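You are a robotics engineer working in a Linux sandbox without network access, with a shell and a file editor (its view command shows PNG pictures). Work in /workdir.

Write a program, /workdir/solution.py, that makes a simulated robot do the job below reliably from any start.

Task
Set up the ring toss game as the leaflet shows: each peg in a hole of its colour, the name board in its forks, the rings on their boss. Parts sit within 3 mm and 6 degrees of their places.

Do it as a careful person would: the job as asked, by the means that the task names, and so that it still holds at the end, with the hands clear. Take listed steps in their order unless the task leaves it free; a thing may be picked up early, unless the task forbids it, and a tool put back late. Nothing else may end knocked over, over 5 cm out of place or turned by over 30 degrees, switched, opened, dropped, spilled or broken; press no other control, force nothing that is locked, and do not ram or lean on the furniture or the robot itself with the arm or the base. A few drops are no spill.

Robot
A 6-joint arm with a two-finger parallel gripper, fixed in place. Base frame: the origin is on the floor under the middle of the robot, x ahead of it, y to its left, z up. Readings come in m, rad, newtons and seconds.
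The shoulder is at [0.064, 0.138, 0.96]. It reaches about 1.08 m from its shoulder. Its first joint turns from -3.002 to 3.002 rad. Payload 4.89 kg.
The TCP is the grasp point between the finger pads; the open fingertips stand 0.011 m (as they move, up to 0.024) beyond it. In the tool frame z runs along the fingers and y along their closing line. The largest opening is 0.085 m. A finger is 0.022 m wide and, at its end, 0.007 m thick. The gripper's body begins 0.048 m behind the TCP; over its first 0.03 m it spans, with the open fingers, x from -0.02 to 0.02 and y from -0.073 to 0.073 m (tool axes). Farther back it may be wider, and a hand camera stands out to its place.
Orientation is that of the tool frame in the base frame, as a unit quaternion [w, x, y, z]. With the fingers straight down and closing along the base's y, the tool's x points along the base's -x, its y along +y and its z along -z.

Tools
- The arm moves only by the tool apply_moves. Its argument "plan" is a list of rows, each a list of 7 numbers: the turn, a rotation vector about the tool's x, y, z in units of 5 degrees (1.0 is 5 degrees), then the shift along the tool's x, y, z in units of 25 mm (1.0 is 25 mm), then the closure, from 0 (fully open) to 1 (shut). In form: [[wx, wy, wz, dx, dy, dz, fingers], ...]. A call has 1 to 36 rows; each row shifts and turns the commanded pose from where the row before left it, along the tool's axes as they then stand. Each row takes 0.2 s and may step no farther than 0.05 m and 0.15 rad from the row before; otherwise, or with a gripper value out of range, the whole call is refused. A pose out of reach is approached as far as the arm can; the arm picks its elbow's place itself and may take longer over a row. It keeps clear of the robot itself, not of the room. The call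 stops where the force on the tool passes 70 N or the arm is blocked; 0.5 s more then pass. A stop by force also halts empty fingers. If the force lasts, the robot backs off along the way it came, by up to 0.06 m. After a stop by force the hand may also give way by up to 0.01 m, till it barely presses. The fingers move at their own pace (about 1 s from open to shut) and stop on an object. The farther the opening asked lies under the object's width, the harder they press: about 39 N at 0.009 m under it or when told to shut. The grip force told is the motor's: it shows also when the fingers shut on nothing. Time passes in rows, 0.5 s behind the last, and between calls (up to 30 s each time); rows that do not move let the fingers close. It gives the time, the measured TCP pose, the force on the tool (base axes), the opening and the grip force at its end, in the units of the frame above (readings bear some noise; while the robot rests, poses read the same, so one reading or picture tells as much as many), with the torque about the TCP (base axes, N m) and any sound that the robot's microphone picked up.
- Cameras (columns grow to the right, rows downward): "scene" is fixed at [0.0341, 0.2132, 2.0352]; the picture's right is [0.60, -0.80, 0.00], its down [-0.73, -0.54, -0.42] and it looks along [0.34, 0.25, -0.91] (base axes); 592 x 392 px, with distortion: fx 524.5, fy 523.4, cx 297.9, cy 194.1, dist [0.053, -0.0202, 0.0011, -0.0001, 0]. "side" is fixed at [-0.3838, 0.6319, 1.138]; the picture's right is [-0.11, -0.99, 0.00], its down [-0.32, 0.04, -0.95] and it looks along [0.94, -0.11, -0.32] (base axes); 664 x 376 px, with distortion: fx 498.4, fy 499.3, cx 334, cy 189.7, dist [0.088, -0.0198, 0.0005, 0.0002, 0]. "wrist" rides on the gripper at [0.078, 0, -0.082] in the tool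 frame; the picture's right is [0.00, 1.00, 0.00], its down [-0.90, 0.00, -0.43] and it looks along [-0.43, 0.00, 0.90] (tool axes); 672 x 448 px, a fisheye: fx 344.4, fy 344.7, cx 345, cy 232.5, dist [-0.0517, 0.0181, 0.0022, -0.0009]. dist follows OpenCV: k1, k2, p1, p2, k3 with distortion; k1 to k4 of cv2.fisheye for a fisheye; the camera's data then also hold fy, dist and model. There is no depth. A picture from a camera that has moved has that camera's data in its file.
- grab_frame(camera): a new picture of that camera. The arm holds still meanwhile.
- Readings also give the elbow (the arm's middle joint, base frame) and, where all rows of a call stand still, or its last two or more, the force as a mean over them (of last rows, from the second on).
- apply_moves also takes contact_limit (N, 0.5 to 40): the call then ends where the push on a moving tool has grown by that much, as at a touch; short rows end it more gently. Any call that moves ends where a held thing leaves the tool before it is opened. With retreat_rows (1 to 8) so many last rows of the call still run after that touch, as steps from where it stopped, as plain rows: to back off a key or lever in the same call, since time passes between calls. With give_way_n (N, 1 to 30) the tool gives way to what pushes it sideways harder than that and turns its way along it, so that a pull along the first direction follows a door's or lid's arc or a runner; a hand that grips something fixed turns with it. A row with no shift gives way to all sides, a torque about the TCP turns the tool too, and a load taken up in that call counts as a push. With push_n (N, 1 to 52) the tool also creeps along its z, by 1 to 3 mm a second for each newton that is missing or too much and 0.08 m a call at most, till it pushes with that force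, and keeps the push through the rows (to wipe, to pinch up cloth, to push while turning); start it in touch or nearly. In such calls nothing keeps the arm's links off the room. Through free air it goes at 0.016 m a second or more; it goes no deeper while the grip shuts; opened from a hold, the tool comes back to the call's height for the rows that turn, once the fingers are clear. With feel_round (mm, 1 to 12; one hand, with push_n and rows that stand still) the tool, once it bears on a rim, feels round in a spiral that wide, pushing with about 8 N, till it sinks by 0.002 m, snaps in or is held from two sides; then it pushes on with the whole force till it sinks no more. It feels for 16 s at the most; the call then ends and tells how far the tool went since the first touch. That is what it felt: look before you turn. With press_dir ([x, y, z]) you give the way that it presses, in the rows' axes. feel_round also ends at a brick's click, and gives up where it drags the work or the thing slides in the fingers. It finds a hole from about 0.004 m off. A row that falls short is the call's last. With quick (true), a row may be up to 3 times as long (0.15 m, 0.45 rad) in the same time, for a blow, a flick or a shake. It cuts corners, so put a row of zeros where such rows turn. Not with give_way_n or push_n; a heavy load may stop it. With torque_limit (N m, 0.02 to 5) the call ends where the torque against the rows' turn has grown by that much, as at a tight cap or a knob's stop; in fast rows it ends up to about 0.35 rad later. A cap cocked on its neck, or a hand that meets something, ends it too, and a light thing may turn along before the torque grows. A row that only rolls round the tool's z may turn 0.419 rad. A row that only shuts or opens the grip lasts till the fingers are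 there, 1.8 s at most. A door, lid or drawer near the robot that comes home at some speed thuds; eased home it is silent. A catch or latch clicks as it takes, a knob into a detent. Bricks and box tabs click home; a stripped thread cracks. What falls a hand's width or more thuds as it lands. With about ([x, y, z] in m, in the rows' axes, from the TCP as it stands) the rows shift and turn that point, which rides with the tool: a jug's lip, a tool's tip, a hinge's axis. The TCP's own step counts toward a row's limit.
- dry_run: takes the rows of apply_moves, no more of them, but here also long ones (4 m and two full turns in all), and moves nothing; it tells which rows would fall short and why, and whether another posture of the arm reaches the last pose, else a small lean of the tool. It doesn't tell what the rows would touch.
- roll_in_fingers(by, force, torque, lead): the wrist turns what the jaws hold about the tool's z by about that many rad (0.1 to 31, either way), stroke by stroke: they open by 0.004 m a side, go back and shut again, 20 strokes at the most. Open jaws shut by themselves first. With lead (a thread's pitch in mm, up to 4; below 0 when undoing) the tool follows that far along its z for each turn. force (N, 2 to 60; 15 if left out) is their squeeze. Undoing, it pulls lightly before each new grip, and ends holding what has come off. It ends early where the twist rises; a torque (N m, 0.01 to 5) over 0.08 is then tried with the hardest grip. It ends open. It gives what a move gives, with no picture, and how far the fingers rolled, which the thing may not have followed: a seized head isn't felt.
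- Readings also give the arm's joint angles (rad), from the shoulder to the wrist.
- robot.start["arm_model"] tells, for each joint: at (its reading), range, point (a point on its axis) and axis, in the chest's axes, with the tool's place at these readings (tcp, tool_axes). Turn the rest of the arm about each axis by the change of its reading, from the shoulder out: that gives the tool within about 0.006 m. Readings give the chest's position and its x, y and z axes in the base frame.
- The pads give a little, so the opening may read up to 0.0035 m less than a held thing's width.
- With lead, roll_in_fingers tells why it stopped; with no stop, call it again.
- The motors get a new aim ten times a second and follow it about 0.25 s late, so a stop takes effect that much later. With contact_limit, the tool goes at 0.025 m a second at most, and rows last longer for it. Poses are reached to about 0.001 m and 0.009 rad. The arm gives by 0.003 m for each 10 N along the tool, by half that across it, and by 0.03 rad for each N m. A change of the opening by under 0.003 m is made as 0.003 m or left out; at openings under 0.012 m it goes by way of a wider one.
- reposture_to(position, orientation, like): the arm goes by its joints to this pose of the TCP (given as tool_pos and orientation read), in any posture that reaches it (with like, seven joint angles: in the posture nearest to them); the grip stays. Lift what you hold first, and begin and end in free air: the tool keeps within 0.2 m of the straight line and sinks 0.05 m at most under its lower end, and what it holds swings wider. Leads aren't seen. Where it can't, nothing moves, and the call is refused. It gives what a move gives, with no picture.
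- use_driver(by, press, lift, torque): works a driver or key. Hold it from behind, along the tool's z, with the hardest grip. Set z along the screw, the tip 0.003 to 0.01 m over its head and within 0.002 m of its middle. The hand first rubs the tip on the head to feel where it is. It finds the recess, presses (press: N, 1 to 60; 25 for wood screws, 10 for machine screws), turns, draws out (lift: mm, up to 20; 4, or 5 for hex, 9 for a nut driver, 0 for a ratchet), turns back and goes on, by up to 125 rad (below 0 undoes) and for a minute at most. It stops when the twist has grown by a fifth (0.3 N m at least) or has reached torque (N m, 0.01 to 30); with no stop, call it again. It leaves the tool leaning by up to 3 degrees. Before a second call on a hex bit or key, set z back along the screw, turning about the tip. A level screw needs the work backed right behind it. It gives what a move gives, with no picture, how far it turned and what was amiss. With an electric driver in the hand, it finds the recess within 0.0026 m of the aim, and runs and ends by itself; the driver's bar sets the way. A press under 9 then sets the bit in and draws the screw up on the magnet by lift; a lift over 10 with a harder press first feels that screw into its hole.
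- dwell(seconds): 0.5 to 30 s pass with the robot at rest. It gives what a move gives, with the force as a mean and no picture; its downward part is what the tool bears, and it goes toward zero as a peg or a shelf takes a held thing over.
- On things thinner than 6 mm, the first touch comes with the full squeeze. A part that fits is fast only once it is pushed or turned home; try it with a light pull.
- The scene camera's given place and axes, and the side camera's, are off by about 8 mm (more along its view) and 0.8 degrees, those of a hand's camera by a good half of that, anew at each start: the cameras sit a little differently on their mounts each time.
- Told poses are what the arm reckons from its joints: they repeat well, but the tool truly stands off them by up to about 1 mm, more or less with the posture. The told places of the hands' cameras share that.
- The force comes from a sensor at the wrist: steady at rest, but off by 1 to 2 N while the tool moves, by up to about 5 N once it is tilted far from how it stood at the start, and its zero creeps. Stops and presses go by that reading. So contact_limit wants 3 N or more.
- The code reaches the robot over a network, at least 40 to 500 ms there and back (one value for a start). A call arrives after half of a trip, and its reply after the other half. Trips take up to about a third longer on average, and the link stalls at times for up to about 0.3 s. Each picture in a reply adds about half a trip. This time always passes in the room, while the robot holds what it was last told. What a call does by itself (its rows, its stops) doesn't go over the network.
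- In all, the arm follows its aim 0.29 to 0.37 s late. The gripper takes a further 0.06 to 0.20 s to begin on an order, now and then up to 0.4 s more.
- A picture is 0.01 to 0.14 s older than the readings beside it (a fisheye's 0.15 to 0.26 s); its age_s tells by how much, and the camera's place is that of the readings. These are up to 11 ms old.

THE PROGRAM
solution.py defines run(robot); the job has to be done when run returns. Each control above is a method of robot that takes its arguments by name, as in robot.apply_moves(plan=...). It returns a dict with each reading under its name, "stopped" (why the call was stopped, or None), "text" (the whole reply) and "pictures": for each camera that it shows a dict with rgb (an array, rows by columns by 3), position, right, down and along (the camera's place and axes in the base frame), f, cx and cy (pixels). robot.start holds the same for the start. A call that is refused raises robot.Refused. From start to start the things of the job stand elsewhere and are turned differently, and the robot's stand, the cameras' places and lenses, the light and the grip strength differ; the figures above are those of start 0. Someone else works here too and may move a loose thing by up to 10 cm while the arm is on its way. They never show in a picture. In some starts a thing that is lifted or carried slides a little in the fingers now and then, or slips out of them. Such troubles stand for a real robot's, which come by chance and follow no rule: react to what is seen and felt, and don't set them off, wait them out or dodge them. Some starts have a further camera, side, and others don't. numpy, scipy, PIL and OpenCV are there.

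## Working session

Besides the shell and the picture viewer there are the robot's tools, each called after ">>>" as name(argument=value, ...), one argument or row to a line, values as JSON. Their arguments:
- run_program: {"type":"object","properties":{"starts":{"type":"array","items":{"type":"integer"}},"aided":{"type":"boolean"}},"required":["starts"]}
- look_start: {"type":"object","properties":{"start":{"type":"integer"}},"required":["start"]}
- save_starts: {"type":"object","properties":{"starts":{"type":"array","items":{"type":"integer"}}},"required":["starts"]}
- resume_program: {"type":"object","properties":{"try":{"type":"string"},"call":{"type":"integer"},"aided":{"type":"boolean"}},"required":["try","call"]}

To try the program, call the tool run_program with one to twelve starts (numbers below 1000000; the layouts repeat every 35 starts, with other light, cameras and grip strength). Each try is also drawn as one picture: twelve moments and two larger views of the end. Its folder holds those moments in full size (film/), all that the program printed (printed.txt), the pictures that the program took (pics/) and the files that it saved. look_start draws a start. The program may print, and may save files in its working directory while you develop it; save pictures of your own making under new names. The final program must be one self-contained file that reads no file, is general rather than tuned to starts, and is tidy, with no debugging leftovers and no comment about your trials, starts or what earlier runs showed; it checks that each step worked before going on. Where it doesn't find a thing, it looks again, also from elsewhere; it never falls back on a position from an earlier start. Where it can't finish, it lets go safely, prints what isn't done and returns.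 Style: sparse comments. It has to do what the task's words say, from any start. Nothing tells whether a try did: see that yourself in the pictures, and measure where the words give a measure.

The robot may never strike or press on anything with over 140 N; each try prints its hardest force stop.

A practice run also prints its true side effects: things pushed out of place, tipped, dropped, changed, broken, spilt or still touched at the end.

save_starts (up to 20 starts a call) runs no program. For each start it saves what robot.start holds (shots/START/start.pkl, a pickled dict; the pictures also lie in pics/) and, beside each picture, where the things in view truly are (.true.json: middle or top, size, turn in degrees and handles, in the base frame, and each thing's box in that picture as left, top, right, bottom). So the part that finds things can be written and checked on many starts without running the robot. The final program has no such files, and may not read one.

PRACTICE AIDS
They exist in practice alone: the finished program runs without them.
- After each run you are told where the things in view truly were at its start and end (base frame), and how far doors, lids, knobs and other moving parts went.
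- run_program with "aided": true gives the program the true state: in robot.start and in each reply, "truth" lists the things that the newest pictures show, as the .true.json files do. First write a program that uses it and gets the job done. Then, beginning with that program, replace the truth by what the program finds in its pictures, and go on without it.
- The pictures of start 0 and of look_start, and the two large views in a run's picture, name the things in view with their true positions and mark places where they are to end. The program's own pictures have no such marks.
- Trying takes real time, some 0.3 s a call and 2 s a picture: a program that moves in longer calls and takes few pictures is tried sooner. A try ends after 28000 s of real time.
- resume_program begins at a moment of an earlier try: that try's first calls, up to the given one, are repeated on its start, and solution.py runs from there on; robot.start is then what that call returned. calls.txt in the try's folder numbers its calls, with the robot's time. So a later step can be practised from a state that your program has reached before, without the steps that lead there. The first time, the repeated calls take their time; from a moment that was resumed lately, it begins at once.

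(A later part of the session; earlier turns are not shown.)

```bash
cd /workdir && cat src/b3_fit.py src/b4_find.py
```

```text
# ---------------------------------------------------------------- fitting outlines

def outline(view, shape, T, spacing):
    """Points on the shape's outline (own frame), their outward normals in the picture, and their colours."""
    hulls, shape = [], aspect(shape, T, view.eye)
    for _, vertices in shape.pieces:
        pixels = view.project(carry(T, vertices))
        order = cv2.convexHull(pixels.astype(np.float32), returnPoints=False)[:, 0]
        hulls.append((vertices[order], pixels[order]))
    points, normals, colours = [], [], []
    for (colour, _), (vertices, pixels) in zip(shape.pieces, hulls):
        run = np.r_[0, np.cumsum(np.linalg.norm(np.roll(pixels, -1, 0) - pixels, axis=1))]
        at = np.arange(spacing / 2, run[-1], spacing)
        i = np.searchsorted(run, at) - 1
        along = np.roll(vertices, -1, 0)[i] - vertices[i]
        p = vertices[i] + along * ((at - run[i]) / (run[i + 1] - run[i]))[:, None]
        uv = view.project(carry(T, p))
        tangent = unit(view.project(carry(T, p + 1e-4 * unit(along))) - uv)
        n = np.c_[tangent[:, 1], -tangent[:, 0]]
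        keep = np.ones(len(p), bool)
        for _, other in hulls:
            if other is not pixels and shape is not BOARD:
                side = unit(np.roll(other, -1, 0) - other)
                offset = (uv + 2 * n)[:, None] - other
                keep &= (offset[..., 0] * side[:, 1] - offset[..., 1] * side[:, 0]).max(1) > 0
        points.append(p[keep])
        normals.append(n[keep])
        colours += [colour] * keep.sum()
    return np.vstack(points), np.vstack(normals), np.array(colours)


def edge_strength(view, colour, line):
    """Along each line of half-pixel steps, how strongly the colour ends there."""
    level = view.sample(view.map("contrast", colour), line)
    paint = view.sample(view.map("paint", colour), line)
    drop = level[:, 4:-6] - level[:, 6:-4]
    within, beyond = np.maximum(paint[:, :-10], paint[:, 2:-8]), np.minimum(paint[:, 10:], paint[:, 8:-2])
    return drop, drop * (within > 0.4) * ((beyond < 0.6) | (colour not in VIVID)) * (drop > 3)


class Edges:
    """The colour edges that one view shows near a shape's outline."""

    def __init__(self, view, shape, T, reach, others=(), spacing=3.0):
        self.view = view
        points, normals, colours = outline(view, shape, T, spacing)
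        seen = view.sees(carry(T, points), others, None if shape is BOARD else shape.colour)
        points, normals, colours = points[seen], normals[seen], colours[seen]
        pixels = view.project(carry(T, points))
        steps = np.arange(-reach - 3, reach + 3.1, 0.5)
        offsets = np.full(len(points), np.nan)
        for colour in set(colours):
            rows = np.flatnonzero(colours == colour)
            drop, strength = edge_strength(view, colour, pixels[rows, None] + steps[:, None] * normals[rows, None])
            peak = (drop[:, 1:-1] >= drop[:, :-2]) & (drop[:, 1:-1] > drop[:, 2:])
            rating = strength[:, 1:-1] * peak / (1 + (steps[6:-6] / reach) ** 2)
            best, row = rating.argmax(1), np.arange(len(rows))
            a, b, c = (drop[row, best + i] for i in range(3))
            fine = 0.25 * (a - c) / np.minimum(a - 2 * b + c, -1e-6)
            offsets[rows] = np.where(rating[row, best] > 0, steps[6 + best] + fine, np.nan)
        found = np.isfinite(offsets)
        self.expected = len(points)
        self.points, self.normals, self.offsets = points[found], normals[found], offsets[found]
        self.pixels = pixels[found] + self.offsets[:, None] * self.normals

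    def misses(self, T):
        return ((self.view.project(carry(T, self.points)) - self.pixels) * self.normals).sum(1)


FREE = (0, 1, 2, 3, 4, 5)
UPRIGHT = (0, 1, 2, 5)
SLIDING = (0, 1, 5)
BETWEEN_PADS = (0, 2, 4)


def nudge(T, pivot, motion):
    """T shifted and turned about a point of its own, along the base axes."""
    centre = carry(T, pivot)
    return shift(*centre + motion[:3]) @ turn(*motion[3:]) @ shift(*-centre) @ T


def solve(residuals, count, scale, damping, rounds=6):
    """Robust damped Gauss-Newton from zero."""
    x = np.zeros(count)
    for _ in range(rounds):
        r = residuals(x)
        J = np.stack([(residuals(x + 1e-5 * e) - r) / 1e-5 for e in np.eye(count)], 1)
        w = 1 / (1 + (r / scale) ** 2)
        x -= np.linalg.solve((J.T * w) @ J + np.diag(damping), (J.T * w) @ r + damping * x)
    return x


def fit(views, shape, T, free=FREE, others=(), reaches=(6, 3, 2), stiffness=1.0):
    """Moves the shape till its outline lies on the edges that the views show."""
    pivot = np.vstack([v for _, v in shape.pieces]).mean(0)
    basis = np.eye(6)[:, list(free)]
    damping = stiffness * np.array([1e5, 1e5, 1e5, 1e2, 1e2, 1e2])[list(free)]
    for reach in reaches:
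        found = [e for e in (Edges(v, shape, T, reach, others) for v in views) if len(e.points) > 3]
        if not found:
            break

        def residuals(x):
            moved = nudge(T, pivot, basis @ x)
            return np.concatenate([e.misses(moved) for e in found])

        T = nudge(T, pivot, basis @ solve(residuals, len(free), reach / 3, damping, 3))
    return T


def agreement(views, shape, T, others=(), tolerance=1.2):
    """For each view, how many outline points it should show and how well edges back them."""
    found = [Edges(v, shape, T, max(3, 1.5 * tolerance - 1), others) for v in views]
    backed = [np.exp(-0.5 * (e.offsets / tolerance) ** 2).sum() for e in found]
    return np.array([e.expected for e in found]), np.array(backed)


def quality(views, shape, T, others=(), tolerance=1.2):
    expected, backed = agreement(views, shape, T, others, tolerance)
    return backed.sum() / (expected.sum() + 10)


# ---------------------------------------------------------------- finding the board

def search_board(view, heights, around, span):
    """The board's pose that best matches the coloured discs, and about how many of them it matches."""
    cell = 5 * MM
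    axis = np.arange(-span, span, cell)
    r = np.hypot(*np.mgrid[-7:8, -7:8]) * cell / MM
    disc, halo = (r > 8) & (r < 19), (r > 26) & (r < 34)
    kernel = (disc / disc.sum() - halo / halo.sum()).astype(np.float32)
    best = (0.0, None)
    for z in heights:
        grid = np.stack(np.meshgrid(around[0] + axis, around[1] + axis, [z + BOARD_TOP]), -1)[:, :, 0]
        pixels = view.project(grid)
        maps = {c: np.pad(np.maximum(cv2.filter2D(view.sample(view.map("paint", c), pixels), -1, kernel), 0), 32)
                for c in PEGS}
        if sum(m.max() for m in maps.values()) * 3 < best[0]:
            continue
        for yaw in np.radians(np.arange(0, 360, 3)):
            cells = np.rint(carry(turn(z=yaw), [(x, y, 0) for _, x, y in HOLES]) * MM / cell).astype(int) + 32
            total = sum(maps[c][v:v + len(axis), u:u + len(axis)] for (c, _, _), (u, v, _) in zip(HOLES, cells))
            v, u = np.unravel_index(total.argmax(), total.shape)
            if total[v, u] > best[0]:
                best = (total[v, u], shift(*grid[v, u, :2], z) @ turn(z=yaw))
    return best


def calibrate(sightings, board):
    """The wrist camera's error of place and the board's pose, from the discs' edges in several views."""
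    def unpack(x):
        return shift(*x[:3]) @ turn(*x[3:6]), nudge(board, np.zeros(3), np.r_[x[6:9], 0, 0, x[9]])

    def residuals(x):
        mount, T = unpack(x)
        for edges in sightings:
            edges.view.remount(mount)
        return np.concatenate([edges.misses(T) + x[10] for edges in sightings])

    x = solve(residuals, 11, 3.0, np.r_[[1e4] * 3, [1e4] * 3, [1.0] * 5], 10)
    return (*unpack(x), np.percentile(np.abs(residuals(x)), 85))


# ---------------------------------------------------------------- finding the rack, tray, leaflet and name board

def border_contrast(views, face, colour, poses):
    """From 0 to 1 for each pose, how well the face's border parts this colour from what lies round it."""
    inside, outside = (np.einsum("nij,pj->npi", poses[:, :3, :3], np.vstack([face.border(d * MM) for d in insets]))
                       + poses[:, None, :3, 3] for insets in ((3, 9), (-6, -16)))
    total, count = np.zeros(len(poses)), np.full(len(poses), 0.5 * inside.shape[1] * len(views))
    for view in views:
        a, b = view.project(inside), view.project(outside)
        seen = view.sees(inside.reshape(-1, 3)).reshape(a.shape[:2]) & view.inside(b)
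        seen &= view.sample(view.map("painted"), b) < 0.5
        step = view.sample(view.map("contrast", colour), a) - view.sample(view.map("contrast", colour), b)
        total += (seen * np.clip(step / 15, 0, 1) * view.sample(view.map("paint", colour), a)).sum(1)
        count += seen.sum(1)
    return total / count


def hunt(views, face, colour, guess, spread, count=2000):
    """The pose with the best border contrast, within a spread of shifts and turns along the face's axes."""
    random, spread, middle = np.random.default_rng(0), np.array(spread, float), guess @ face.centre

    def moved(motions):
        steps = np.tile(np.eye(4), (len(motions), 1, 1))
        steps[:, :3, :3], steps[:, :3, 3] = Rotation.from_rotvec(motions[:, 3:]).as_matrix(), motions[:, :3]
        return middle @ steps @ invert(face.centre)

    motions = random.uniform(-1, 1, (count, 6)) * spread
    for scale in (0.2, 0.1, 0.06, 0.035, 0.02, 0.01):
        best = motions[np.argsort(-border_contrast(views, face, colour, moved(motions)))[:25]]
        motions = np.vstack([best, np.repeat(best, 12, 0) + random.normal(size=(300, 6)) * spread * scale])
    return moved(best)[0]


def print_share(views, T, others):
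    """How much of the name board's face shows the red of its lettering, in the view that shows most."""
    shares = [0.0]
    for view in views:
        side = np.sign(carry(invert(T), view.eye)[1])
        points = carry(T, np.array(list(itertools.product(range(-60, 61, 3), [4 * side], range(15, 54, 3)))) * MM)
        seen = view.sees(points, others)
        if seen.sum() > 100 and side * unit(view.eye - points.mean(0)) @ T[:3, 1] > 0.15:
            rgb = view.sample(view.rgb, view.project(points[seen]))
            shares.append(np.mean(rgb @ (1, -2, 1) > 0.07 * rgb.sum(1) + 5))
    return max(shares)


def sign_contrast(views, T):
    return border_contrast(views, aspect(SIGN, T, T[:3, 3] + UP).face, "white", T[None])[0]


def best_sign(views, guess, table, others):
    """The name board's pose near the guess, whether it stands, hangs askew or has toppled."""
    level = shift(*carry(guess, (0, 0, 0.03))[:2], table) @ turn(z=heading(guess))
    side, top = SIGN_SIDES[0].face, SIGN.core[0]
    standing = hunt(views, SIGN.face, "white", lift(level, 0.03), (0.1, 0.06, 0.035, 0, 0.4, 0.2), 8000)
    lying = hunt(views, side, "white", lift(level, 0.02) @ invert(side.centre), (0.1, 0.07, 0.02, 0.8, 0.2, 0.4), 8000)
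    ways = []
    for T in (guess, standing, lying, lying @ side.centre @ turn(z=np.pi) @ invert(side.centre)):
        T = fit(views, SIGN, T, FREE, others, (8, 5, 3, 2))
        if abs(T[2, 2]) > 0.7:
            pitch = -np.arcsin(T[2, 0]) * (abs(T[2, 0]) > 0.04)
            T = shift(*carry(T, top)) @ turn(z=heading(T)) @ turn(y=pitch) @ shift(*-top)
            T = fit(views, SIGN, T, UPRIGHT, others, (3, 2))
        ways.append(T)
    return max(ways, key=lambda T: quality(views, SIGN, T, others) + sign_contrast(views, T))


# ---------------------------------------------------------------- finding pegs, forks and rings

def solidity(views, shape, points, others):
    """From 0 to 1, how well each point fits the inside of such a part in all views."""
    yes, count = np.zeros(len(points)), np.full(len(points), 0.7)
    for view in views:
        pixels = view.project(points)
        radius = shape.girth * view.focal[0] / np.linalg.norm(points - view.eye, axis=1)
        depth = np.minimum(view.sample(view.map("depth", shape.colour), pixels) / (0.8 * radius), 1)
        covered = (depth == 0) & (view.sample(view.map("painted"), pixels) > 0.5)
        tells = view.sees(points, others, shape.colour) & ~covered
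        yes += tells * depth
        count += tells * np.where(depth > 0, 1, 2)
    return yes / count


def seeds(views, shape, spot, others):
    """Points round a spot on the table that may lie inside a part of this shape."""
    points = [np.zeros((0, 3))]
    heights = spot[2] + np.arange(shape.girth, 0.1, 3 * MM)
    for view in views:
        depth = view.map("depth", shape.colour)
        v, u = np.nonzero((depth > 2) & (depth >= cv2.dilate(depth, np.ones((3, 3))) - 0.6))
        if len(u):
            rays = view.rays(np.c_[u, v][::len(u) // 1200 + 1])
            rays = rays[rays[:, 2] < -0.35]
            points.append((view.eye + rays * ((heights[:, None] - view.eye[2]) / rays[:, 2])[..., None]).reshape(-1, 3))
    points = np.vstack(points)
    points = points[np.linalg.norm((points - spot)[:, :2], axis=1) < 0.2]
    points = points[np.unique(np.rint(points / (3 * MM)), axis=0, return_index=True)[1]]
    rating = solidity(views, shape, points, others)
    order = np.argsort(-rating)[:2000]
    return points[order[rating[order] > 0.4]]


def attitudes(shape):
    around = np.radians(np.arange(0, 360, 15))
    if shape is RING:
        return [turn(z=a) @ turn(x=x, y=y) for a in around for x, y in ((0, 0), (0.35, 0), (-0.35, 0), (0, 0.35))]
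    return [np.eye(4)] + [turn(z=a) @ turn(y=np.radians(t)) for t in (20, 40, 55, 72, 90) for a in around]


def guesses(views, shape, spot, others):
    """Rough poses of parts that the views show and the others don't explain, the likeliest first."""
    points, turns = seeds(views, shape, spot, others), attitudes(shape)
    if not len(points):
        return
    cores = points[:, None, None] + [carry(R, shape.core - shape.core[0]) for R in turns]
    keys = np.rint(cores.reshape(-1, 3) / (2 * MM)).astype(np.int64) @ (1, 1 << 20, 1 << 40)
    cells, index = np.unique(keys, return_index=True, return_inverse=True)[1:]
    values = solidity(views, shape, cores.reshape(-1, 3)[cells], others)[index].reshape(cores.shape[:3])
    rating = (2 * values.mean(2) + values.min(2)) / 3 * (cores[..., 2].min(2) > spot[2] + 2 * MM)
    rating[:, 0] *= 1.08
    while rating.max() > 0.25:
        i, j = np.unravel_index(rating.argmax(), rating.shape)
        T = shift(*points[i]) @ turns[j] @ shift(*-shape.core[0])
        yield T
        rating[(shape.solids[0].at(T).gap(cores.reshape(-1, 3)).reshape(values.shape) < 3 * MM).all(2)] = 0


def tenon_evidence(views, T, others):
    """How clearly the views show both sides of a tenon where this pose has it."""
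    total, count = 0.0, 1.0
    axis = carry(T, [(0, 0, z * MM) for z in (3, 5, 7, 9)])
    for view in views:
        if view.sees(axis, others).all():
            side = np.cross(T[:3, 2], unit(axis[1] - view.eye))
            weight = np.linalg.norm(side) ** 2
            across = np.array([-8, -7, -3, -2, 2, 3, 7, 8])[:, None] * MM * unit(side)
            grey = np.log(view.sample(view.rgb, view.project(axis[:, None] + across)).mean((0, 2)) + 10)
            out_a, in_a, in_b, out_b = grey.reshape(4, 2).mean(1)
            total += weight * np.clip(min(abs(in_a - out_a), abs(in_b - out_b)) / 0.15, 0, 1)
            count += weight
    return total / count


def slot_evidence(views, T, others):
    """How much the fork's slot differs from the faces beside it."""
    faces = [((s, 0, 0), [(10 * s, 0, z) for z in (57, 62, 67)], [(10 * s, 0, z) for z in (35, 40, 45)])
             for s in (1, -1)]
    faces.append(((0, 0, 1), [(x, 0, 75) for x in (-3, 0, 3)], [(0, y, 75) for y in (-8.5, 8.5)]))
    total, count = 0.0, 1.0
    for view, (normal, slot, face) in itertools.product(views, faces):
        slot, face = carry(T, np.array(slot) * MM), carry(T, np.array(face) * MM)
        facing = unit(view.eye - slot[1]) @ T[:3, :3] @ normal
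        if facing > 0.25 and view.sees(np.vstack([slot, face]), others).all():
            inner, outer = (view.sample(view.rgb, view.project(p))[:, 1].mean() + 5 for p in (slot, face))
            total += facing * np.clip(abs(np.log(outer / inner)) / 0.4, 0, 1)
            count += facing
    return total / count


def merit(views, shape, T, others):
    value = quality(views, shape, T, others, 0.6)
    if shape is FORK:
        value += 0.15 * slot_evidence(views, T, others)
    if shape.length:
        value += 0.2 * (tenon_evidence(views, T, others) if lean(T) > 0.5 else 0.5) + 0.1 * T[2, 2]
    return value


def flipped(shape, T):
    return T @ shift(z=TENON + shape.length) @ turn(x=np.pi)


def squared(shape, T):
    """The pose set upright or lying level where it nearly is; a round part's y-axis is made level."""
    pivot, axis = shape.core.mean(0) * (0, 0, 1), T[:3, 2]
    if lean(T) < 0.09:
        return shift(*carry(T, pivot)) @ turn(z=heading(T)) @ shift(*-pivot)
    flat = abs(axis[2]) < 0.12
    axis = unit(axis * (1, 1, not flat))
    y = unit(np.cross(UP, axis))
    out = frame(carry(T, pivot), np.c_[np.cross(y, axis), y, axis]) @ shift(*-pivot)
    if shape is FORK:
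        roll = heading(invert(out) @ T)
        out = out @ turn(z=roll - wrap(roll, np.pi / 2) * (flat or abs(wrap(roll, np.pi / 2)) < 0.15))
    return out


def refine(views, shape, T, others):
    for reaches in ((6, 3), (3,)):
        T = squared(shape, fit(views, shape, T, FREE, others, reaches))
    return fit(views, shape, T, UPRIGHT, others, (2,))


def best_variant(views, shape, T, others):
    """Tries the ways round that look alike from afar."""
    ways = [T]
    if shape.length and lean(T) > 0.5:
        ways.append(flipped(shape, T))
    if shape.length and 0.09 < lean(T) < 0.8:
        ways.append(shift(*carry(T, shape.core[0]) - shape.core[0]))
    if shape is FORK:
        ways = [way @ turn(z=a) for way in ways for a in np.arange(0, np.pi, np.pi / (2 if lean(way) > 0.5 else 4))]
    ways = [refine(views, shape, way, others) for way in ways]
    return max(ways, key=lambda way: merit(views, shape, way, others))


def painted_share(views, points, colour, others):
    """How many looks at the points show this colour, and how many show no paint at all."""
    yes = no = 0.0
    for view in views:
        pixels = view.project(points[view.sees(points, others, colour)])
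        values = view.sample(view.map("patch", colour), pixels)
        yes, no = yes + values.sum(), no + ((1 - values) * (view.sample(view.map("painted"), pixels) < 0.5)).sum()
    return yes, no


def backed_by(views, shape, T, others):
    expected, backed = agreement(views, shape, T, others)
    yes, no = painted_share(views, carry(T, aspect(shape, T, T[:3, 3] + UP).core), shape.colour, others)
    showing = (backed > np.maximum(0.35 * expected, 8)).sum()
    return backed.sum() > 0.5 * expected.sum() and showing >= min(2, len(views)) and yes >= 1.5 * no


def silhouette(view, pieces):
    mask = np.zeros(view.rgb.shape[:2], np.uint8)
    for vertices in pieces:
        cv2.fillConvexPoly(mask, cv2.convexHull(np.rint(view.project(vertices)).astype(np.int32)), 1)
    return mask


def in_hand(view, shape, tool, held, others):
    """The part's pose in the tool frame, after it may have slid down or swung between the pads."""
    alike = [s.corners() for s in others if s.colour == shape.colour and view.sees(s.centre[None, :3, 3])[0]]
    patch, lit = view.map("patch", shape.colour), ramp(view.map("hsv")[..., 2], 0.15, 0.3)
    votes = (patch * (1 - silhouette(view, alike)) - (1 - patch) * lit) * (shape is not SIGN)
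    view = view.seen_from(tool)
    aside = shift(y=np.clip((fit([view], shape, held, (1,), (), (5, 3)) - held)[1, 3], -MM, MM))

    def measure(T):
        mask = silhouette(view, [carry(aside @ T, vertices) for _, vertices in shape.pieces])
        (expected,), (backed,) = agreement([view], shape, aside @ T, (), 1.5)
        return np.array([(mask * votes).sum(), backed - 0.35 * expected]), np.array([mask.sum(), expected])

    def rate(T):
        return (measure(T)[0] / scale).sum()

    scale = measure(held)[1] + 1
    down = unit(-tool[2, :3] * (1, 0, 1) + (0, 0, 0.01))
    slid = max((shift(*down * s * MM) @ held for s in np.arange(-6, 44, 1.5)), key=rate)
    if rate(slid) < rate(held) + 0.17:
        slid = held
    pivot = shift(z=finger_reach(2 * shape.girth) - 12 * MM)
    swings = (pivot @ turn(y=a) @ invert(pivot) @ T for T in (slid, held) for a in np.arange(-0.9, 0.92, 0.04))
    swung = max(swings, key=rate)
    return swung if rate(swung) > rate(slid) + 0.25 else slid
```

```bash
cd /workdir && cat src/b5_world.py src/c_arm.py
```

```text
# ---------------------------------------------------------------- what is where

class Thing:
    def __init__(self, shape, pose):
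        self.shape, self.pose = shape, pose

    @property
    def middle(self):
        return carry(self.pose, self.shape.solids[0].centre[:3, 3])


class World:
    def __init__(self, board):
        self.fixtures = {BOARD: board, LEAFLET: board @ BEHIND_BOARD}
        self.located = set()
        self.parts = []
        self.last_seen = board[:3, 3]

    @property
    def board(self):
        return self.fixtures[BOARD]

    @property
    def table(self):
        return self.board[2, 3]

    def solids(self, *skip):
        things = [part for part in self.parts if part not in skip]
        things += [Thing(shape, pose) for shape, pose in self.fixtures.items() if shape not in skip]
        return [TABLE.at(self.board)] + [solid for thing in things for solid in thing.shape.at(thing.pose)]

    def sits_at(self, part, place):
        error = invert(self.board @ place) @ part.pose
        turned = part.shape in (FORK, SIGN) and abs(wrap(heading(error), np.pi)) > 0.12
        return np.hypot(*error[:2, 3]) < 5 * MM and abs(error[2, 3]) < 3.5 * MM and lean(error) < 0.1 and not turned

    def placed(self, part):
        return any(self.sits_at(part, place) for place in part.shape.places)

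    def of(self, shape):
        return [part for part in self.parts if part.shape is shape]

    def missing(self):
        return sum(len(shape.places) for shape in STEPS) - len(self.parts)

    def on_board(self, part):
        return (np.abs(carry(invert(self.board), part.middle))[:2] < BOARD.solids[0].half[:2]).all()

    def vacancies(self, shape):
        return [self.board @ place for place in shape.places
                if not any(self.sits_at(part, place) for part in self.of(shape))]

    def due(self, shape):
        """The vacant places that can be filled now."""
        if shape is SIGN and self.vacancies(FORK):
            return []
        return self.vacancies(shape)[:1 if shape is RING else None]

    def blockers(self, shape, T, room=2 * MM):
        """The loose parts that are in the way of a part of this shape at this pose."""
        skin = carry(T, shape.skin)
        return [part for part in self.parts if not self.placed(part) and gaps(skin, part.shape.at(part.pose)).min() < room]

    def settled(self, shape, T, others):
        """The pose raised or lowered a little onto what is under it; None where it floats or sinks in."""
        skin = carry(T, shape.skin)
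        body = skin[shape.skin[:, 2] > TENON - MM] if shape.length else skin
        if 0.1 < lean(T) and abs(T[2, 2]) > 0.01:
            return T if gaps(body, others).min() > -4 * MM and gaps(skin, others).min() < 4 * MM else None
        for points in (body, skin) if lean(T) < 0.1 else (skin,):
            down = np.tile(-UP, (len(points), 1))
            drops = np.min([solid.entry(points + 6 * MM * UP, down) for solid in others], 0) - 6 * MM
            drop = drops[drops > -5 * MM].min(initial=1)
            if abs(drop) < 5 * MM and np.mean(drops < -5 * MM) < 0.2:
                return lift(T, -drop)
        return None

    def move_board(self, pose):
        motion = pose @ invert(self.board)
        for part in [part for part in self.parts if self.placed(part)]:
            part.pose = motion @ part.pose
        self.fixtures[BOARD] = pose

    def track_board(self, views, closely):
        """Follows the board; tells whether it had been moved."""
        others = self.solids(BOARD) + BOARD.at(self.board)[1:3]
        expected, backed = agreement(views, BOARD, self.board, others, 2.5)
        moved, T = backed.sum() < 0.3 * expected.sum(), self.board
        if expected.sum() < 100 or not (moved or closely):
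            return False
        if moved:
            score, T = max((search_board(v, [self.table], T[:2, 3], 0.35) for v in views), key=lambda found: found[0])
            if score < 1.5:
                return False
            T, others = fit(views, BOARD, T, SLIDING, (), (12, 6), 0.01), ()
        T = fit(views, BOARD, T, SLIDING, others, (4, 2), 30)
        if quality(views, BOARD, T, others) < 0.4:
            return False
        self.move_board(T)
        return moved

    def track_fixture(self, shape, views, spot):
        others, face = self.solids(shape)[1:], shape.solids[0]

        def rating(T):
            expected, backed = agreement(views, shape, T, others, 2.5)
            yes, no = painted_share(views, carry(T, face.border(7 * MM)), shape.colour, others)
            return min((backed.sum() + 20) / (expected.sum() + 50), (yes + 2) / (yes + no + 4)), expected.sum()

        guess = self.fixtures.get(shape, shift(*spot[:2], self.table) @ turn(z=heading(self.board)))
        views = [v for v in views if face.at(guess).gap(v.eye[None])[0] < 0.4]
        if not views or face.at(guess).gap(spot[None])[0] > 0.2:
            return
        before, evidence = rating(guess) if shape in self.located else (0, np.inf)
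        if before > 0.45 or evidence < 200:
            return
        T = hunt(views, face, shape.colour, guess, (0.13, 0.13, 0, 0, 0, 0.35))
        T = fit(views, shape, T, SLIDING, others, (8, 4, 2))
        after, evidence = rating(T)
        if after > max(0.5, before + 0.15) and evidence > 200:
            self.fixtures[shape] = T
            self.located.add(shape)

    def fitted(self, views, shape, guess, others):
        """The pose near the guess that the views back, or None."""
        views = views_of(views, carry(guess, shape.core[0]))
        if len(views) < 2:
            return None
        if shape is SIGN:
            T = best_sign(views, guess, self.table, others)
            expected = distance(T, guess) < 0.06 and lean(T) < 0.8
            least = 0.36 if print_share(views, T, others) > 0.12 else 0.42 if expected else np.inf
            return T if sign_contrast(views, T) > least and backed_by(views, SIGN, T, others) else None
        T = best_variant(views, shape, guess, others)
        return self.settled(shape, T, others) if backed_by(views, shape, T, others) else None

    def find(self, views, shape, spot):
        others, found = self.solids(), []
        if shape is SIGN:
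            rough = [self.fixtures[base] @ place for base, place in ((BOARD, SIGN.places[0]), (TRAY, CLIPS))
                     if base in self.fixtures] + [shift(*spot) @ turn(z=heading(self.board))]
        else:
            rough = itertools.islice(guesses(views, shape, np.r_[spot[:2], self.table], others), 6)
            rough = itertools.chain(rough, self.due(RING) if shape is RING else ())
        for guess in rough:
            T = self.fitted(views, shape, guess, others)
            if T is not None:
                found.append((sign_contrast(views, T) if shape is SIGN else quality(views, shape, T, others), T))
                if found[-1][0] > 0.75:
                    break
        return max(found, key=lambda entry: entry[0])[1] if found else None

    def refit(self, views, part):
        others = self.solids(part)
        expected, backed = (values.sum() for values in agreement(views, part.shape, part.pose, others))
        before = backed / (expected + 10)
        if self.placed(part) and before > 0.55:
            return
        T = self.fitted(views, part.shape, part.pose, others)
        if T is None:
            if expected > 200 and before < 0.2:
                self.forget(part)
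        elif not self.placed(part) or quality(views, part.shape, T, others) > before + 0.25:
            part.pose = T

    def forget(self, part):
        self.parts.remove(part)
        self.last_seen = part.middle

    def update(self, views, spot, radius):
        """Brings what lies round the spot in line with the views."""
        self.track_board(views, np.linalg.norm((spot - self.board[:3, 3])[:2]) < 0.12)
        for shape in (RACK, TRAY, LEAFLET):
            self.track_fixture(shape, views, spot)
        for part in list(self.parts):
            near, core = views_of(views, part.middle), aspect(part.shape, part.pose, part.middle + UP).core
            yes, no = painted_share(near, carry(part.pose, core), part.shape.colour, self.solids(part))
            if no > max(yes, 3) and len(near) > 1:
                self.forget(part)
        for shape in STEPS:
            while len(self.of(shape)) < len(shape.places) and (T := self.find(views, shape, spot)) is not None:
                self.parts.append(Thing(shape, T))
        for part in list(self.parts):
            if np.linalg.norm((part.middle - spot)[:2]) < radius:
                self.refit(views, part)


def views_of(views, point):
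    return [v for v in views if np.linalg.norm(v.eye - point) < 0.45 and v.sees(point[None])[0]]


# ---------------------------------------------------------------- arm

class Trouble(Exception):
    pass


def sideways(tools):
    """Whether one finger is under the other. The wrist is then flipped, as it would else hang under the hand."""
    return np.abs(tools[..., 2, 1]) > 0.98


class Kinematics:
    def __init__(self, start):
        model = start["arm_model"]
        self.joints = [i for i, axis in enumerate(model["axis"]) if np.any(axis)]
        chest = frame(start["chest position"], np.array(start["chest axes"]).T)
        self.rest = np.array(model["at"])[self.joints]
        self.range = np.array(model["range"])[self.joints]
        self.points = carry(chest, np.array(model["point"])[self.joints])
        self.axes = unit(np.array(model["axis"])[self.joints] @ chest[:3, :3].T)
        self.tool = chest @ frame(model["tcp"], np.array(model["tool_axes"]).T)

    def forward(self, q):
        T, points, axes = np.eye(4), [], []
        for point, axis, angle in zip(self.points, self.axes, q - self.rest):
            points.append(carry(T, point))
            axes.append(T[:3, :3] @ axis)
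            T = T @ shift(*point) @ turn(*axis * angle) @ shift(*-point)
        return T @ self.tool, np.array(points), np.array(axes)

    def solve(self, goal, slack=0.0):
        """Joint angles for a tool pose, or None."""
        q, flip = self.rest.copy(), -1 if sideways(goal) else 1
        q[3:5] -= (flip < 0) * np.array([0.5, 2 * q[4]])
        here, there = self.tool[:2, 3] - self.points[0, :2], goal[:2, 3] - self.points[0, :2]
        q[0] += np.angle(complex(*there) / complex(*here))
        T = self.forward(q)[0]
        M = T[:3, :3].T @ goal[:3, :3]
        q[5] += np.arctan2(M[1, 0] - M[0, 1], M[0, 0] + M[1, 1])
        for _ in range(25):
            T, points, axes = self.forward(q)
            error = np.r_[goal[:3, 3] - T[:3, 3], rotvec(goal @ invert(T))]
            if np.linalg.norm(error) < 2e-4:
                q[5] = wrap(q[5])
                margin = np.minimum(q - self.range[:, 0], self.range[:, 1] - q) + slack
                fine = margin.min() > 0.16 and margin[2] > 0.3 and flip * np.sin(q[4]) + slack > 0.35
                return q if fine else None
            J = np.vstack([np.cross(axes, T[:3, 3] - points).T, axes.T])
            step = np.linalg.solve(J.T @ J + 1e-4 * np.eye(6), J.T @ error)
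            q += step * min(1.0, 0.5 / np.abs(step).max())
        return None

    def spheres(self, q):
        """Centres of the spheres that cover the forearm and the wrist."""
        T, p, axes = self.forward(q)
        hub = carry(T, [0, 0, -0.242])
        knee = hub + axes[4] * ((p[3] - hub) @ axes[4])
        t = np.linspace(0, 1, 5)[:, None]
        links = [(p[2], p[3]), (p[3], knee), (knee, hub), (hub, p[5])]
        return np.vstack([a + t * (b - a) for a, b in links])


class Arm:
    FULL_OPENING = 0.0855

    def __init__(self, robot):
        self.robot = robot
        self.reading = robot.start
        self.model = Kinematics(robot.start)
        self.closure = float(np.clip(1 - self.width / self.FULL_OPENING, 0, 1))
        self.aim = self.pose
        self.settled = 1

    @property
    def pose(self):
        w, x, y, z = self.reading["orientation"]
        return frame(self.reading["tool_pos"], Rotation.from_quat([x, y, z, w]).as_matrix())

    @property
    def width(self):
        return self.reading["gripper_width"]

    @property
    def load(self):
        return -self.reading.get("mean force", self.reading["wrist_force"])[2]

    def send(self, rows, **options):
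        self.reading = self.robot.apply_moves(plan=[[float(v) for v in row] for row in rows], **options)
        return self.reading["stopped"]

    def resync(self):
        self.aim, self.settled = self.pose, 1

    def follow(self, path, step=0.04, **options):
        """Goes through the poses in straight lines; tells why it was stopped, if it was."""
        rows, T = [], self.aim
        for goal in path:
            for pose in between(T, goal, step, min(0.13, 6 * step)):
                move, T = invert(T) @ pose, pose
                rows.append([*np.degrees(rotvec(move)) / 5, *move[:3, 3] / 0.025, self.closure])
        rows += [[0] * 6 + [self.closure]] * 2
        for first in range(0, len(rows), 36):
            stopped = self.send(rows[first:first + 36], **options)
            if stopped:
                self.resync()
                return stopped
        # Rows count from the commanded pose, which is never told; it is the mean of where the tool ends up.
        error = invert(T) @ self.pose
        if distance(T, self.pose) > 2.5 * MM or np.linalg.norm(rotvec(error)) > 0.025:
            self.resync()
        else:
            self.settled += 1
            gain = max(1 / self.settled, 0.15)
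            self.aim = T @ shift(*gain * error[:3, 3]) @ turn(*gain * rotvec(error))
        return None

    def swing(self, start, goal, bow=0.0):
        """Close poses on a line, bowed towards the robot, that turn the hand the way its joints allow."""
        a, b = self.model.solve(start, slack=0.2), self.model.solve(goal, slack=0.2)
        if a is None:
            a = np.array(self.reading["joint angles"])[self.model.joints]
        if b is None:
            return []
        count = int(max(np.linalg.norm(b[3:] - a[3:]) / 0.13, (distance(start, goal) + 2 * bow) / 0.025)) + 1
        path = [start]
        for t in np.arange(1, count) / count:
            point = start[:3, 3] + t * (goal[:3, 3] - start[:3, 3])
            point += bow * np.sin(np.pi * t) * unit((self.model.points[0] - point) * (1, 1, 0))
            path.append(frame(point, self.model.forward(a + t * (b - a))[0][:3, :3]))
        return path + [goal]

    def reposture(self, goal):
        """Goes to the pose by its joints, in short steps, none of which ends with the wrist straight."""
        like = np.array(self.reading["joint angles"], float)
        steps = np.linspace(like[self.model.joints], self.model.solve(goal, slack=0.2), 11)[1:]
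        for q in steps[np.abs(steps[:, 4]) > 0.12]:
            like[self.model.joints], T = q, self.model.forward(q)[0]
            orientation = np.roll(Rotation.from_matrix(T[:3, :3]).as_quat(), 1)
            self.reading = self.robot.reposture_to(position=T[:3, 3].tolist(), orientation=orientation.tolist(),
                                                   like=like.tolist())
            self.resync()

    def grip(self, opening):
        closure = float(np.clip(1 - opening / self.FULL_OPENING, 0, 1))
        if abs(closure - self.closure) > 0.01:
            self.closure = closure
            self.send([[0] * 6 + [closure]])

    def pressing(self, force):
        return {"push_n": force, "press_dir": (-self.pose[2, :3]).tolist()}

    def feel_round(self):
        self.send([[0] * 6 + [self.closure]] * 3, feel_round=6, **self.pressing(9))
        self.resync()
```

```bash
cd /workdir && cat src/d_plan.py
```

```text
# ---------------------------------------------------------------- planning

class Grasp:
    """A tool pose in the part's frame, the width that it grips, and how much is to be said against it."""

    def __init__(self, pose, width, cost):
        self.pose, self.width, self.cost = pose, width, cost


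def side_grasp(height, slant, width, depth=np.inf):
    """Across the part's y, leaning from its axis by slant, the fingers reaching at most depth past the axis."""
    R = turn(x=np.pi) @ turn(y=slant)
    outward = np.sign(slant) * np.array([np.cos(slant), 0, np.sin(slant)])
    corner = 11 * MM * abs(outward[0]) + (finger_reach(width) - PAD_MIDDLE) * outward[2]
    return shift(z=height) @ R @ shift(*-(outward * max(0, corner - depth) + (0, 0, PAD_MIDDLE)))


def ring_grasps():
    for slant, (depth, cost) in itertools.product((0, -0.26, 0.26, -0.5, 0.5), ((9 * MM, 0), (4.8 * MM, 0.3))):
        reach = finger_reach(0.068) - (depth - 5 * MM * abs(np.sin(slant))) / np.cos(slant)
        pose = shift(z=6 * MM) @ turn(x=np.pi) @ turn(y=slant) @ shift(6 * MM * np.sign(slant), 0, -reach)
        yield Grasp(pose, 0.069, cost + abs(slant))


def sign_grasps():
    """By its faces or, where it lies on one, across its top and bottom edges."""
    for roll, slant, (x, z, cost) in itertools.product((0, np.pi), (0, -0.26, 0.26, -0.5, 0.5),
                                                       ((0, 33, 0), (-35, 40, 0.5), (35, 40, 0.5))):
        yield Grasp(shift(x * MM) @ turn(z=roll) @ side_grasp(z * MM, slant, 8 * MM), 8 * MM, cost)
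    for roll, x, depth in itertools.product((0, np.pi), (0, -20, 20, -40, 40), (9, 6.5, 4.5, 3.5, 2.5)):
        pose = shift(x * MM, (depth - 4) * MM, 30 * MM) @ turn(x=-np.pi / 2) @ turn(z=roll)
        yield Grasp(pose @ shift(z=-finger_reach(0.06)), 0.06, abs(x) / 80 + 10 / depth)


def post_grasps(shape):
    """Across a peg or fork at many slants, or from end to end."""
    faces = [(0, 22 * MM), (np.pi / 2, 20 * MM)] if shape is FORK else [(0, 16 * MM)]
    length, girth = shape.length, shape.girth
    depths = [(np.inf, 0), (girth + 4 * MM, 0.2), (girth - 1.5 * MM, 0.4), (girth - 4 * MM, 1)]
    depths += [(-2 * MM, 2)] * (shape is FORK)
    for (roll, width), degrees in itertools.product(faces, range(-150, 151, 15)):
        heights = [(length - 22 * MM, 0), (length - 14 * MM, 0.1)]
        heights += [(length / 2, 0.2), (24 * MM, 1), (length - 7 * MM, 1)] * (abs(degrees) >= 45)
        for (height, a), (depth, b) in itertools.product(heights, depths if abs(degrees) > 15 else depths[:1]):
            yield Grasp(turn(z=roll) @ side_grasp(height, np.radians(degrees), width, depth), width, a + b)
    if length < 0.08:
        across = frame((0, 0, length / 2), np.array([[0, 0, 1], [1, 0, 0], [0, 1, 0]]))
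        for (roll, _), side, aside, depth in itertools.product(faces, (0, np.pi), (0, -4, 4), (1.5, 5.5)):
            back = finger_reach(length) - girth + depth * MM
            pose = turn(z=roll) @ across @ turn(z=side) @ shift(aside * MM, 0, -back)
            yield Grasp(pose, length, 1 + 0.05 * abs(aside) + 0.1 * depth)


@functools.cache
def grasps(shape):
    return list(ring_grasps() if shape is RING else sign_grasps() if shape is SIGN else post_grasps(shape))


def rolls(shape):
    """The turns about its own axis that leave a part looking the same."""
    count = {FORK: 2, SIGN: 1}.get(shape, 24)
    return [turn(z=2 * np.pi * i / count) for i in range(count)]


class Choices:
    """Poses that a part may be counted as having, or may be brought to, each with a cost."""

    def __init__(self, shape, entries):
        entries = [(T @ R, cost, kind) for T, cost, kind in entries for R in rolls(shape)]
        self.shape = shape
        self.poses = np.array([T for T, _, _ in entries]).reshape(-1, 4, 4)
        self.costs = np.array([cost for _, cost, _ in entries])
        self.kinds = [kind for _, _, kind in entries]


class Stance:
    def __init__(self, cost, tool, opening, part, kind):
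        self.cost, self.tool, self.opening, self.part, self.kind = cost, tool, opening, part, kind


class Planner:
    def __init__(self, model, world):
        self.model, self.world = model, world
        self.failed = []

    def crowding(self, tool, width, solids, own, margin=0.7 * MM):
        """How tight it is for the hand to come down to this pose and shut, and the best opening for that."""
        shut = gaps(carry(tool, hand_skin(round(width, 3))), solids)
        if shut.min() < margin:
            return None
        q = self.model.solve(tool)
        if q is None or self.model.solve(lift(tool, 0.09)) is None or gaps(self.model.spheres(q), solids, 0.1).min() < 0.07:
            return None
        options, way = [], -tool[:3, 2] if sideways(tool) else UP
        for opening in {round(min(width + spare * MM, 0.085), 3) for spare in (16, 10, 6)}:
            skin = carry(tool, hand_skin(opening))
            room = np.min([gaps(skin + h * MM * way, solids + own, 8 * MM) for h in (0, 10, 25, 50, 90)], 0)
            room[:len(shut)] = np.minimum(room[:len(shut)], shut)
            if room.min() > margin:
                options.append((0.7 * ((1 - room / (8 * MM)) ** 2).sum(), opening))
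        return min(options, default=None)

    def stance(self, choices, grasp, solids, limit=np.inf, margin=0.7 * MM):
        """The best tool pose for this grasp among the choices, if it costs less than the limit."""
        tools = choices.poses @ grasp.pose
        bounds = choices.costs + np.arccos(np.clip(-tools[:, 2, 2], -1, 1)) ** 2
        homeward = unit(self.model.points[0, :2] - tools[:, :2, 3])
        bounds += 0.15 * (1 - (tools[:, :2, 0] * homeward).sum(1)) * tools[:, 2, 2] ** 4
        bounds += 9 * ((tools[:, 2, 2] > -0.2) & ~sideways(tools))
        for T in self.failed:
            bounds += 1.0 * (np.abs(tools - T)[:, :3, 3].max(1) < 0.01) * (np.abs(tools - T)[:, :3, :3].max((1, 2)) < 0.2)
        best, limit = None, min(limit, 9)
        for i in np.argsort(bounds):
            if bounds[i] > limit - 0.03:
                break
            found = self.crowding(tools[i], grasp.width, solids, choices.shape.at(choices.poses[i]), margin)
            if found and bounds[i] + found[0] < limit:
                limit = bounds[i] + found[0]
                best = Stance(limit, tools[i], found[1], choices.poses[i], choices.kinds[i])
        return best

    def homes(self, part):
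        """The part's vacant places and, for a new grip, the rack's free holes."""
        shape, world = part.shape, self.world
        entries = [(T, 0, "place") for T in world.due(shape) if set(world.blockers(shape, T)) <= {part}]
        if shape is SIGN:
            entries += [(lift(T, 19 * MM), 2, "slots") for T, _, _ in entries]
        if shape.length and RACK in world.located:
            holes = [world.fixtures[RACK] @ hole for hole in RACK_HOLES]
            holes = [T for T in holes if set(world.blockers(shape, T, 0.02)) <= {part} and distance(T, part.pose) > 0.01]
            entries += [(T @ turn(z=i * np.pi / 4), 1.2, "rack") for T in holes for i in range(4 if shape is FORK else 1)]
        return Choices(shape, entries)

    def rests(self, part):
        """Open spots where the part can be laid down and taken up again the right way."""
        shape, world, entries = part.shape, self.world, []
        solids, ways = world.solids(part), [np.eye(4)]
        regrasp = side_grasp(shape.length - 14 * MM, np.pi / 3, 2 * shape.girth, shape.girth - 1.5 * MM)
        if shape is SIGN:
            ways.append(shift(0, -0.03, shape.girth) @ turn(x=-np.pi / 2))
        elif shape.length:
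            ways = [turn(z=a) @ shift(-shape.length / 2, 0, shape.girth) @ turn(y=np.pi / 2)
                    for a in np.arange(8) * np.pi / 4]
        for base in (b for b in (BOARD, TRAY, RACK) if b in world.fixtures):
            half = base.solids[0].half
            for x, y in itertools.product(*[np.linspace(0.055 - h, h - 0.055, int(h / 0.045) + 1) for h in half[:2]]):
                spot = world.fixtures[base] @ shift(x, y, 2 * half[2])
                standing = [s for s in solids if s.centre[2, 3] > spot[2, 3] or s.colour == shape.colour]
                if gaps(carry(spot, [(0, 0, 5 * MM)]), standing, 0.1).min(initial=1) < 0.05:
                    continue
                for T in (spot @ way for way in ways):
                    cost = 2 * distance(spot, part.pose)
                    if shape.length:
                        cost += (self.crowding(T @ regrasp, 2 * shape.girth, solids, []) or [3])[0]
                    if gaps(carry(T, shape.skin), standing).min(initial=1) > 4 * MM:
                        entries += [(T @ turn(z=a), cost, "rest") for a in (0, np.pi / 2)[:1 + (shape is FORK)]]
        return Choices(shape, entries)

    def pick(self, part):
        """The best grasp from which the part can go to its place, or else somewhere handier."""
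        solids, start = self.world.solids(part), Choices(part.shape, [(part.pose, 0, "pick")])
        for targets in (self.homes, self.rests):
            targets, best, limit = targets(part), None, np.inf

            def least(grasp):
                return [(c.costs + np.arccos(np.clip(-(c.poses @ grasp.pose)[:, 2, 2], -1, 1)) ** 2).min(initial=9)
                        for c in (start, targets)]

            for grasp in sorted(grasps(part.shape), key=lambda g: g.cost + sum(least(g))):
                take = self.stance(start, grasp, solids, limit - grasp.cost - least(grasp)[1])
                put = take and self.stance(targets, grasp, solids, limit - grasp.cost - take.cost)
                if put:
                    best, limit = (grasp, take), grasp.cost + take.cost + put.cost
            if best:
                return best
        return None

    def drag(self, part):
        """Where the shut fingertips can press on a lying part, and the shift that takes it farthest into the open."""
        solids, shape = self.world.solids(part), part.shape
        skin, options = carry(part.pose, shape.skin), []
        standing = [s for s in solids if s.corners()[:, 2].max() > skin[:, 2].min() + 3 * MM]
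        tight = np.minimum(gaps(skin, standing), 2 * MM) - 0.7 * MM

        def ground(point):
            return min(solid.entry(point, -UP[None])[0] for solid in solids)

        points = carry(part.pose, aspect(shape, part.pose, part.middle + UP).core)[:5]
        for angle in np.arange(16) * np.pi / 8:
            way = (part.pose[:3, 0 if shape is SIGN else 2] * (1, 1, 0) + 1e-6) @ turn(z=angle)[:3, :3]
            for length in np.arange(4, 125, 4) * MM:
                move = length * unit(way)
                room = gaps(skin + move, standing, 0.04)
                if (room < tight).any() or abs(ground(points[0] + move) - ground(points[0])) > 12 * MM:
                    break
                if length > 0.01:
                    options.append((((1 - room / 0.04) ** 2).sum() + length, move))
        tools = []
        for (slant, aside), point, yaw in itertools.product(((0, 0), (0, 8), (0, -8), (0.4, 11), (-0.4, -11)),
                                                            points, np.arange(8) * np.pi / 4):
            top = skin[np.linalg.norm((skin - point)[:, :2], axis=1) < 9 * MM, 2].max()
            tool = hand_down((*point[:2], top), yaw + heading(self.world.board)) @ turn(y=slant)
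            tools.append(tool @ shift(aside * MM, 0, -finger_reach(0)))
        tools = list(itertools.islice((T for T in tools if self.crowding(T, 0, solids, [], 1.5 * MM)), 12))
        for (_, move), tool in itertools.product(sorted(options, key=lambda option: option[0])[:80], tools):
            if all(self.crowding(shift(*move * t) @ tool, 0, solids, [], 1.5 * MM) for t in (1, 0.8, 0.6, 0.4, 0.2)):
                return tool, move
        raise Trouble(f"there is no room to grip a {shape.name}")

    def put(self, part, grasp):
        solids = self.world.solids(part)
        for targets, margin in itertools.product((self.homes, self.rests), (0.7 * MM, -2 * MM)):
            if found := self.stance(targets(part), grasp, solids, margin=margin):
                return found
        raise Trouble(f"nowhere to put a {part.shape.name}")

    def free(self, tool, skin, solids, floor):
        points = carry(tool, skin)
        return points[:, 2].min() > floor and gaps(points, solids, 0.025).min() > 0.02

    def arch(self, path, skin, floor):
        """The path raised into the lowest arch that clears everything, or None."""
        solids, heights = self.world.solids(), []
        for T in path:
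            z = max(T[2, 3], floor + MM - (carry(T, skin)[:, 2].min() - T[2, 3]))
            while not self.free(at_height(T, z), skin, solids, floor):
                z += 0.01
            heights.append(z)
        heights = np.r_[heights[0], maximum_filter1d(heights, 5)[1:-1], heights[-1]]
        for i, j in itertools.combinations(range(len(path)), 2):
            heights[i:j + 1] = np.maximum(heights[i:j + 1], np.linspace(heights[i], heights[j], j + 1 - i))
        path = [at_height(T, z) for T, z in zip(path, heights)]
        return path if all(self.model.solve(T, slack=0.15) is not None for T in path[1:]) else None

    def viewpoints(self, spot, count, here, reach=0.2):
        """Tool poses from which the wrist camera sees the spot from well different sides."""
        solids, skin, options = self.world.solids(), hand_skin(0.085), []
        screens = [s for s in solids if s.gap(spot[None])[0] > 2 * MM]
        probes = spot + 0.015 * np.array([(0, 0, 0), (1, 0, 0), (-1, 0, 0), (0, 1, 0), (0, -1, 0)])
        for azimuth, slant in itertools.product(np.arange(12) * np.pi / 6, (0.15, 0.45, 0.7, 0.9)):
            ray = np.array([np.sin(slant) * np.cos(azimuth), np.sin(slant) * np.sin(azimuth), np.cos(slant)])
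            for extra in np.arange(0, 0.2, 0.02):
                eye = spot + (reach + extra) * ray
                tool = hand_down(eye, azimuth) @ turn(y=0.245 - slant) @ shift(*-LENS)
                if self.free(tool, skin, solids, self.world.table + HEADROOM + 5 * MM):
                    q = self.model.solve(tool)
                    if q is not None and gaps(self.model.spheres(q), solids, 0.1).min() > 0.08:
                        hidden = np.min([s.entry(probes, unit(eye - probes)) for s in screens], 0) < reach
                        options.append((tool, ray, 1.5 * hidden.mean() + 4 * extra + 0.5 * abs(slant - 0.4)))
                    break
        chosen = []
        while options and len(chosen) < count:
            def cost(option):
                apart = min([np.arccos(min(1, option[1] @ other[1])) for other in chosen], default=0)
                return option[2] - 2.5 * min(apart, 0.75) + 0.05 * np.linalg.norm(rotvec(invert(here) @ option[0]))

            chosen.append(options.pop(int(np.argmin([cost(option) for option in options]))))
        chosen.sort(key=lambda option: self.model.solve(option[0])[5])
        return [tool for tool, _, _ in chosen]
```

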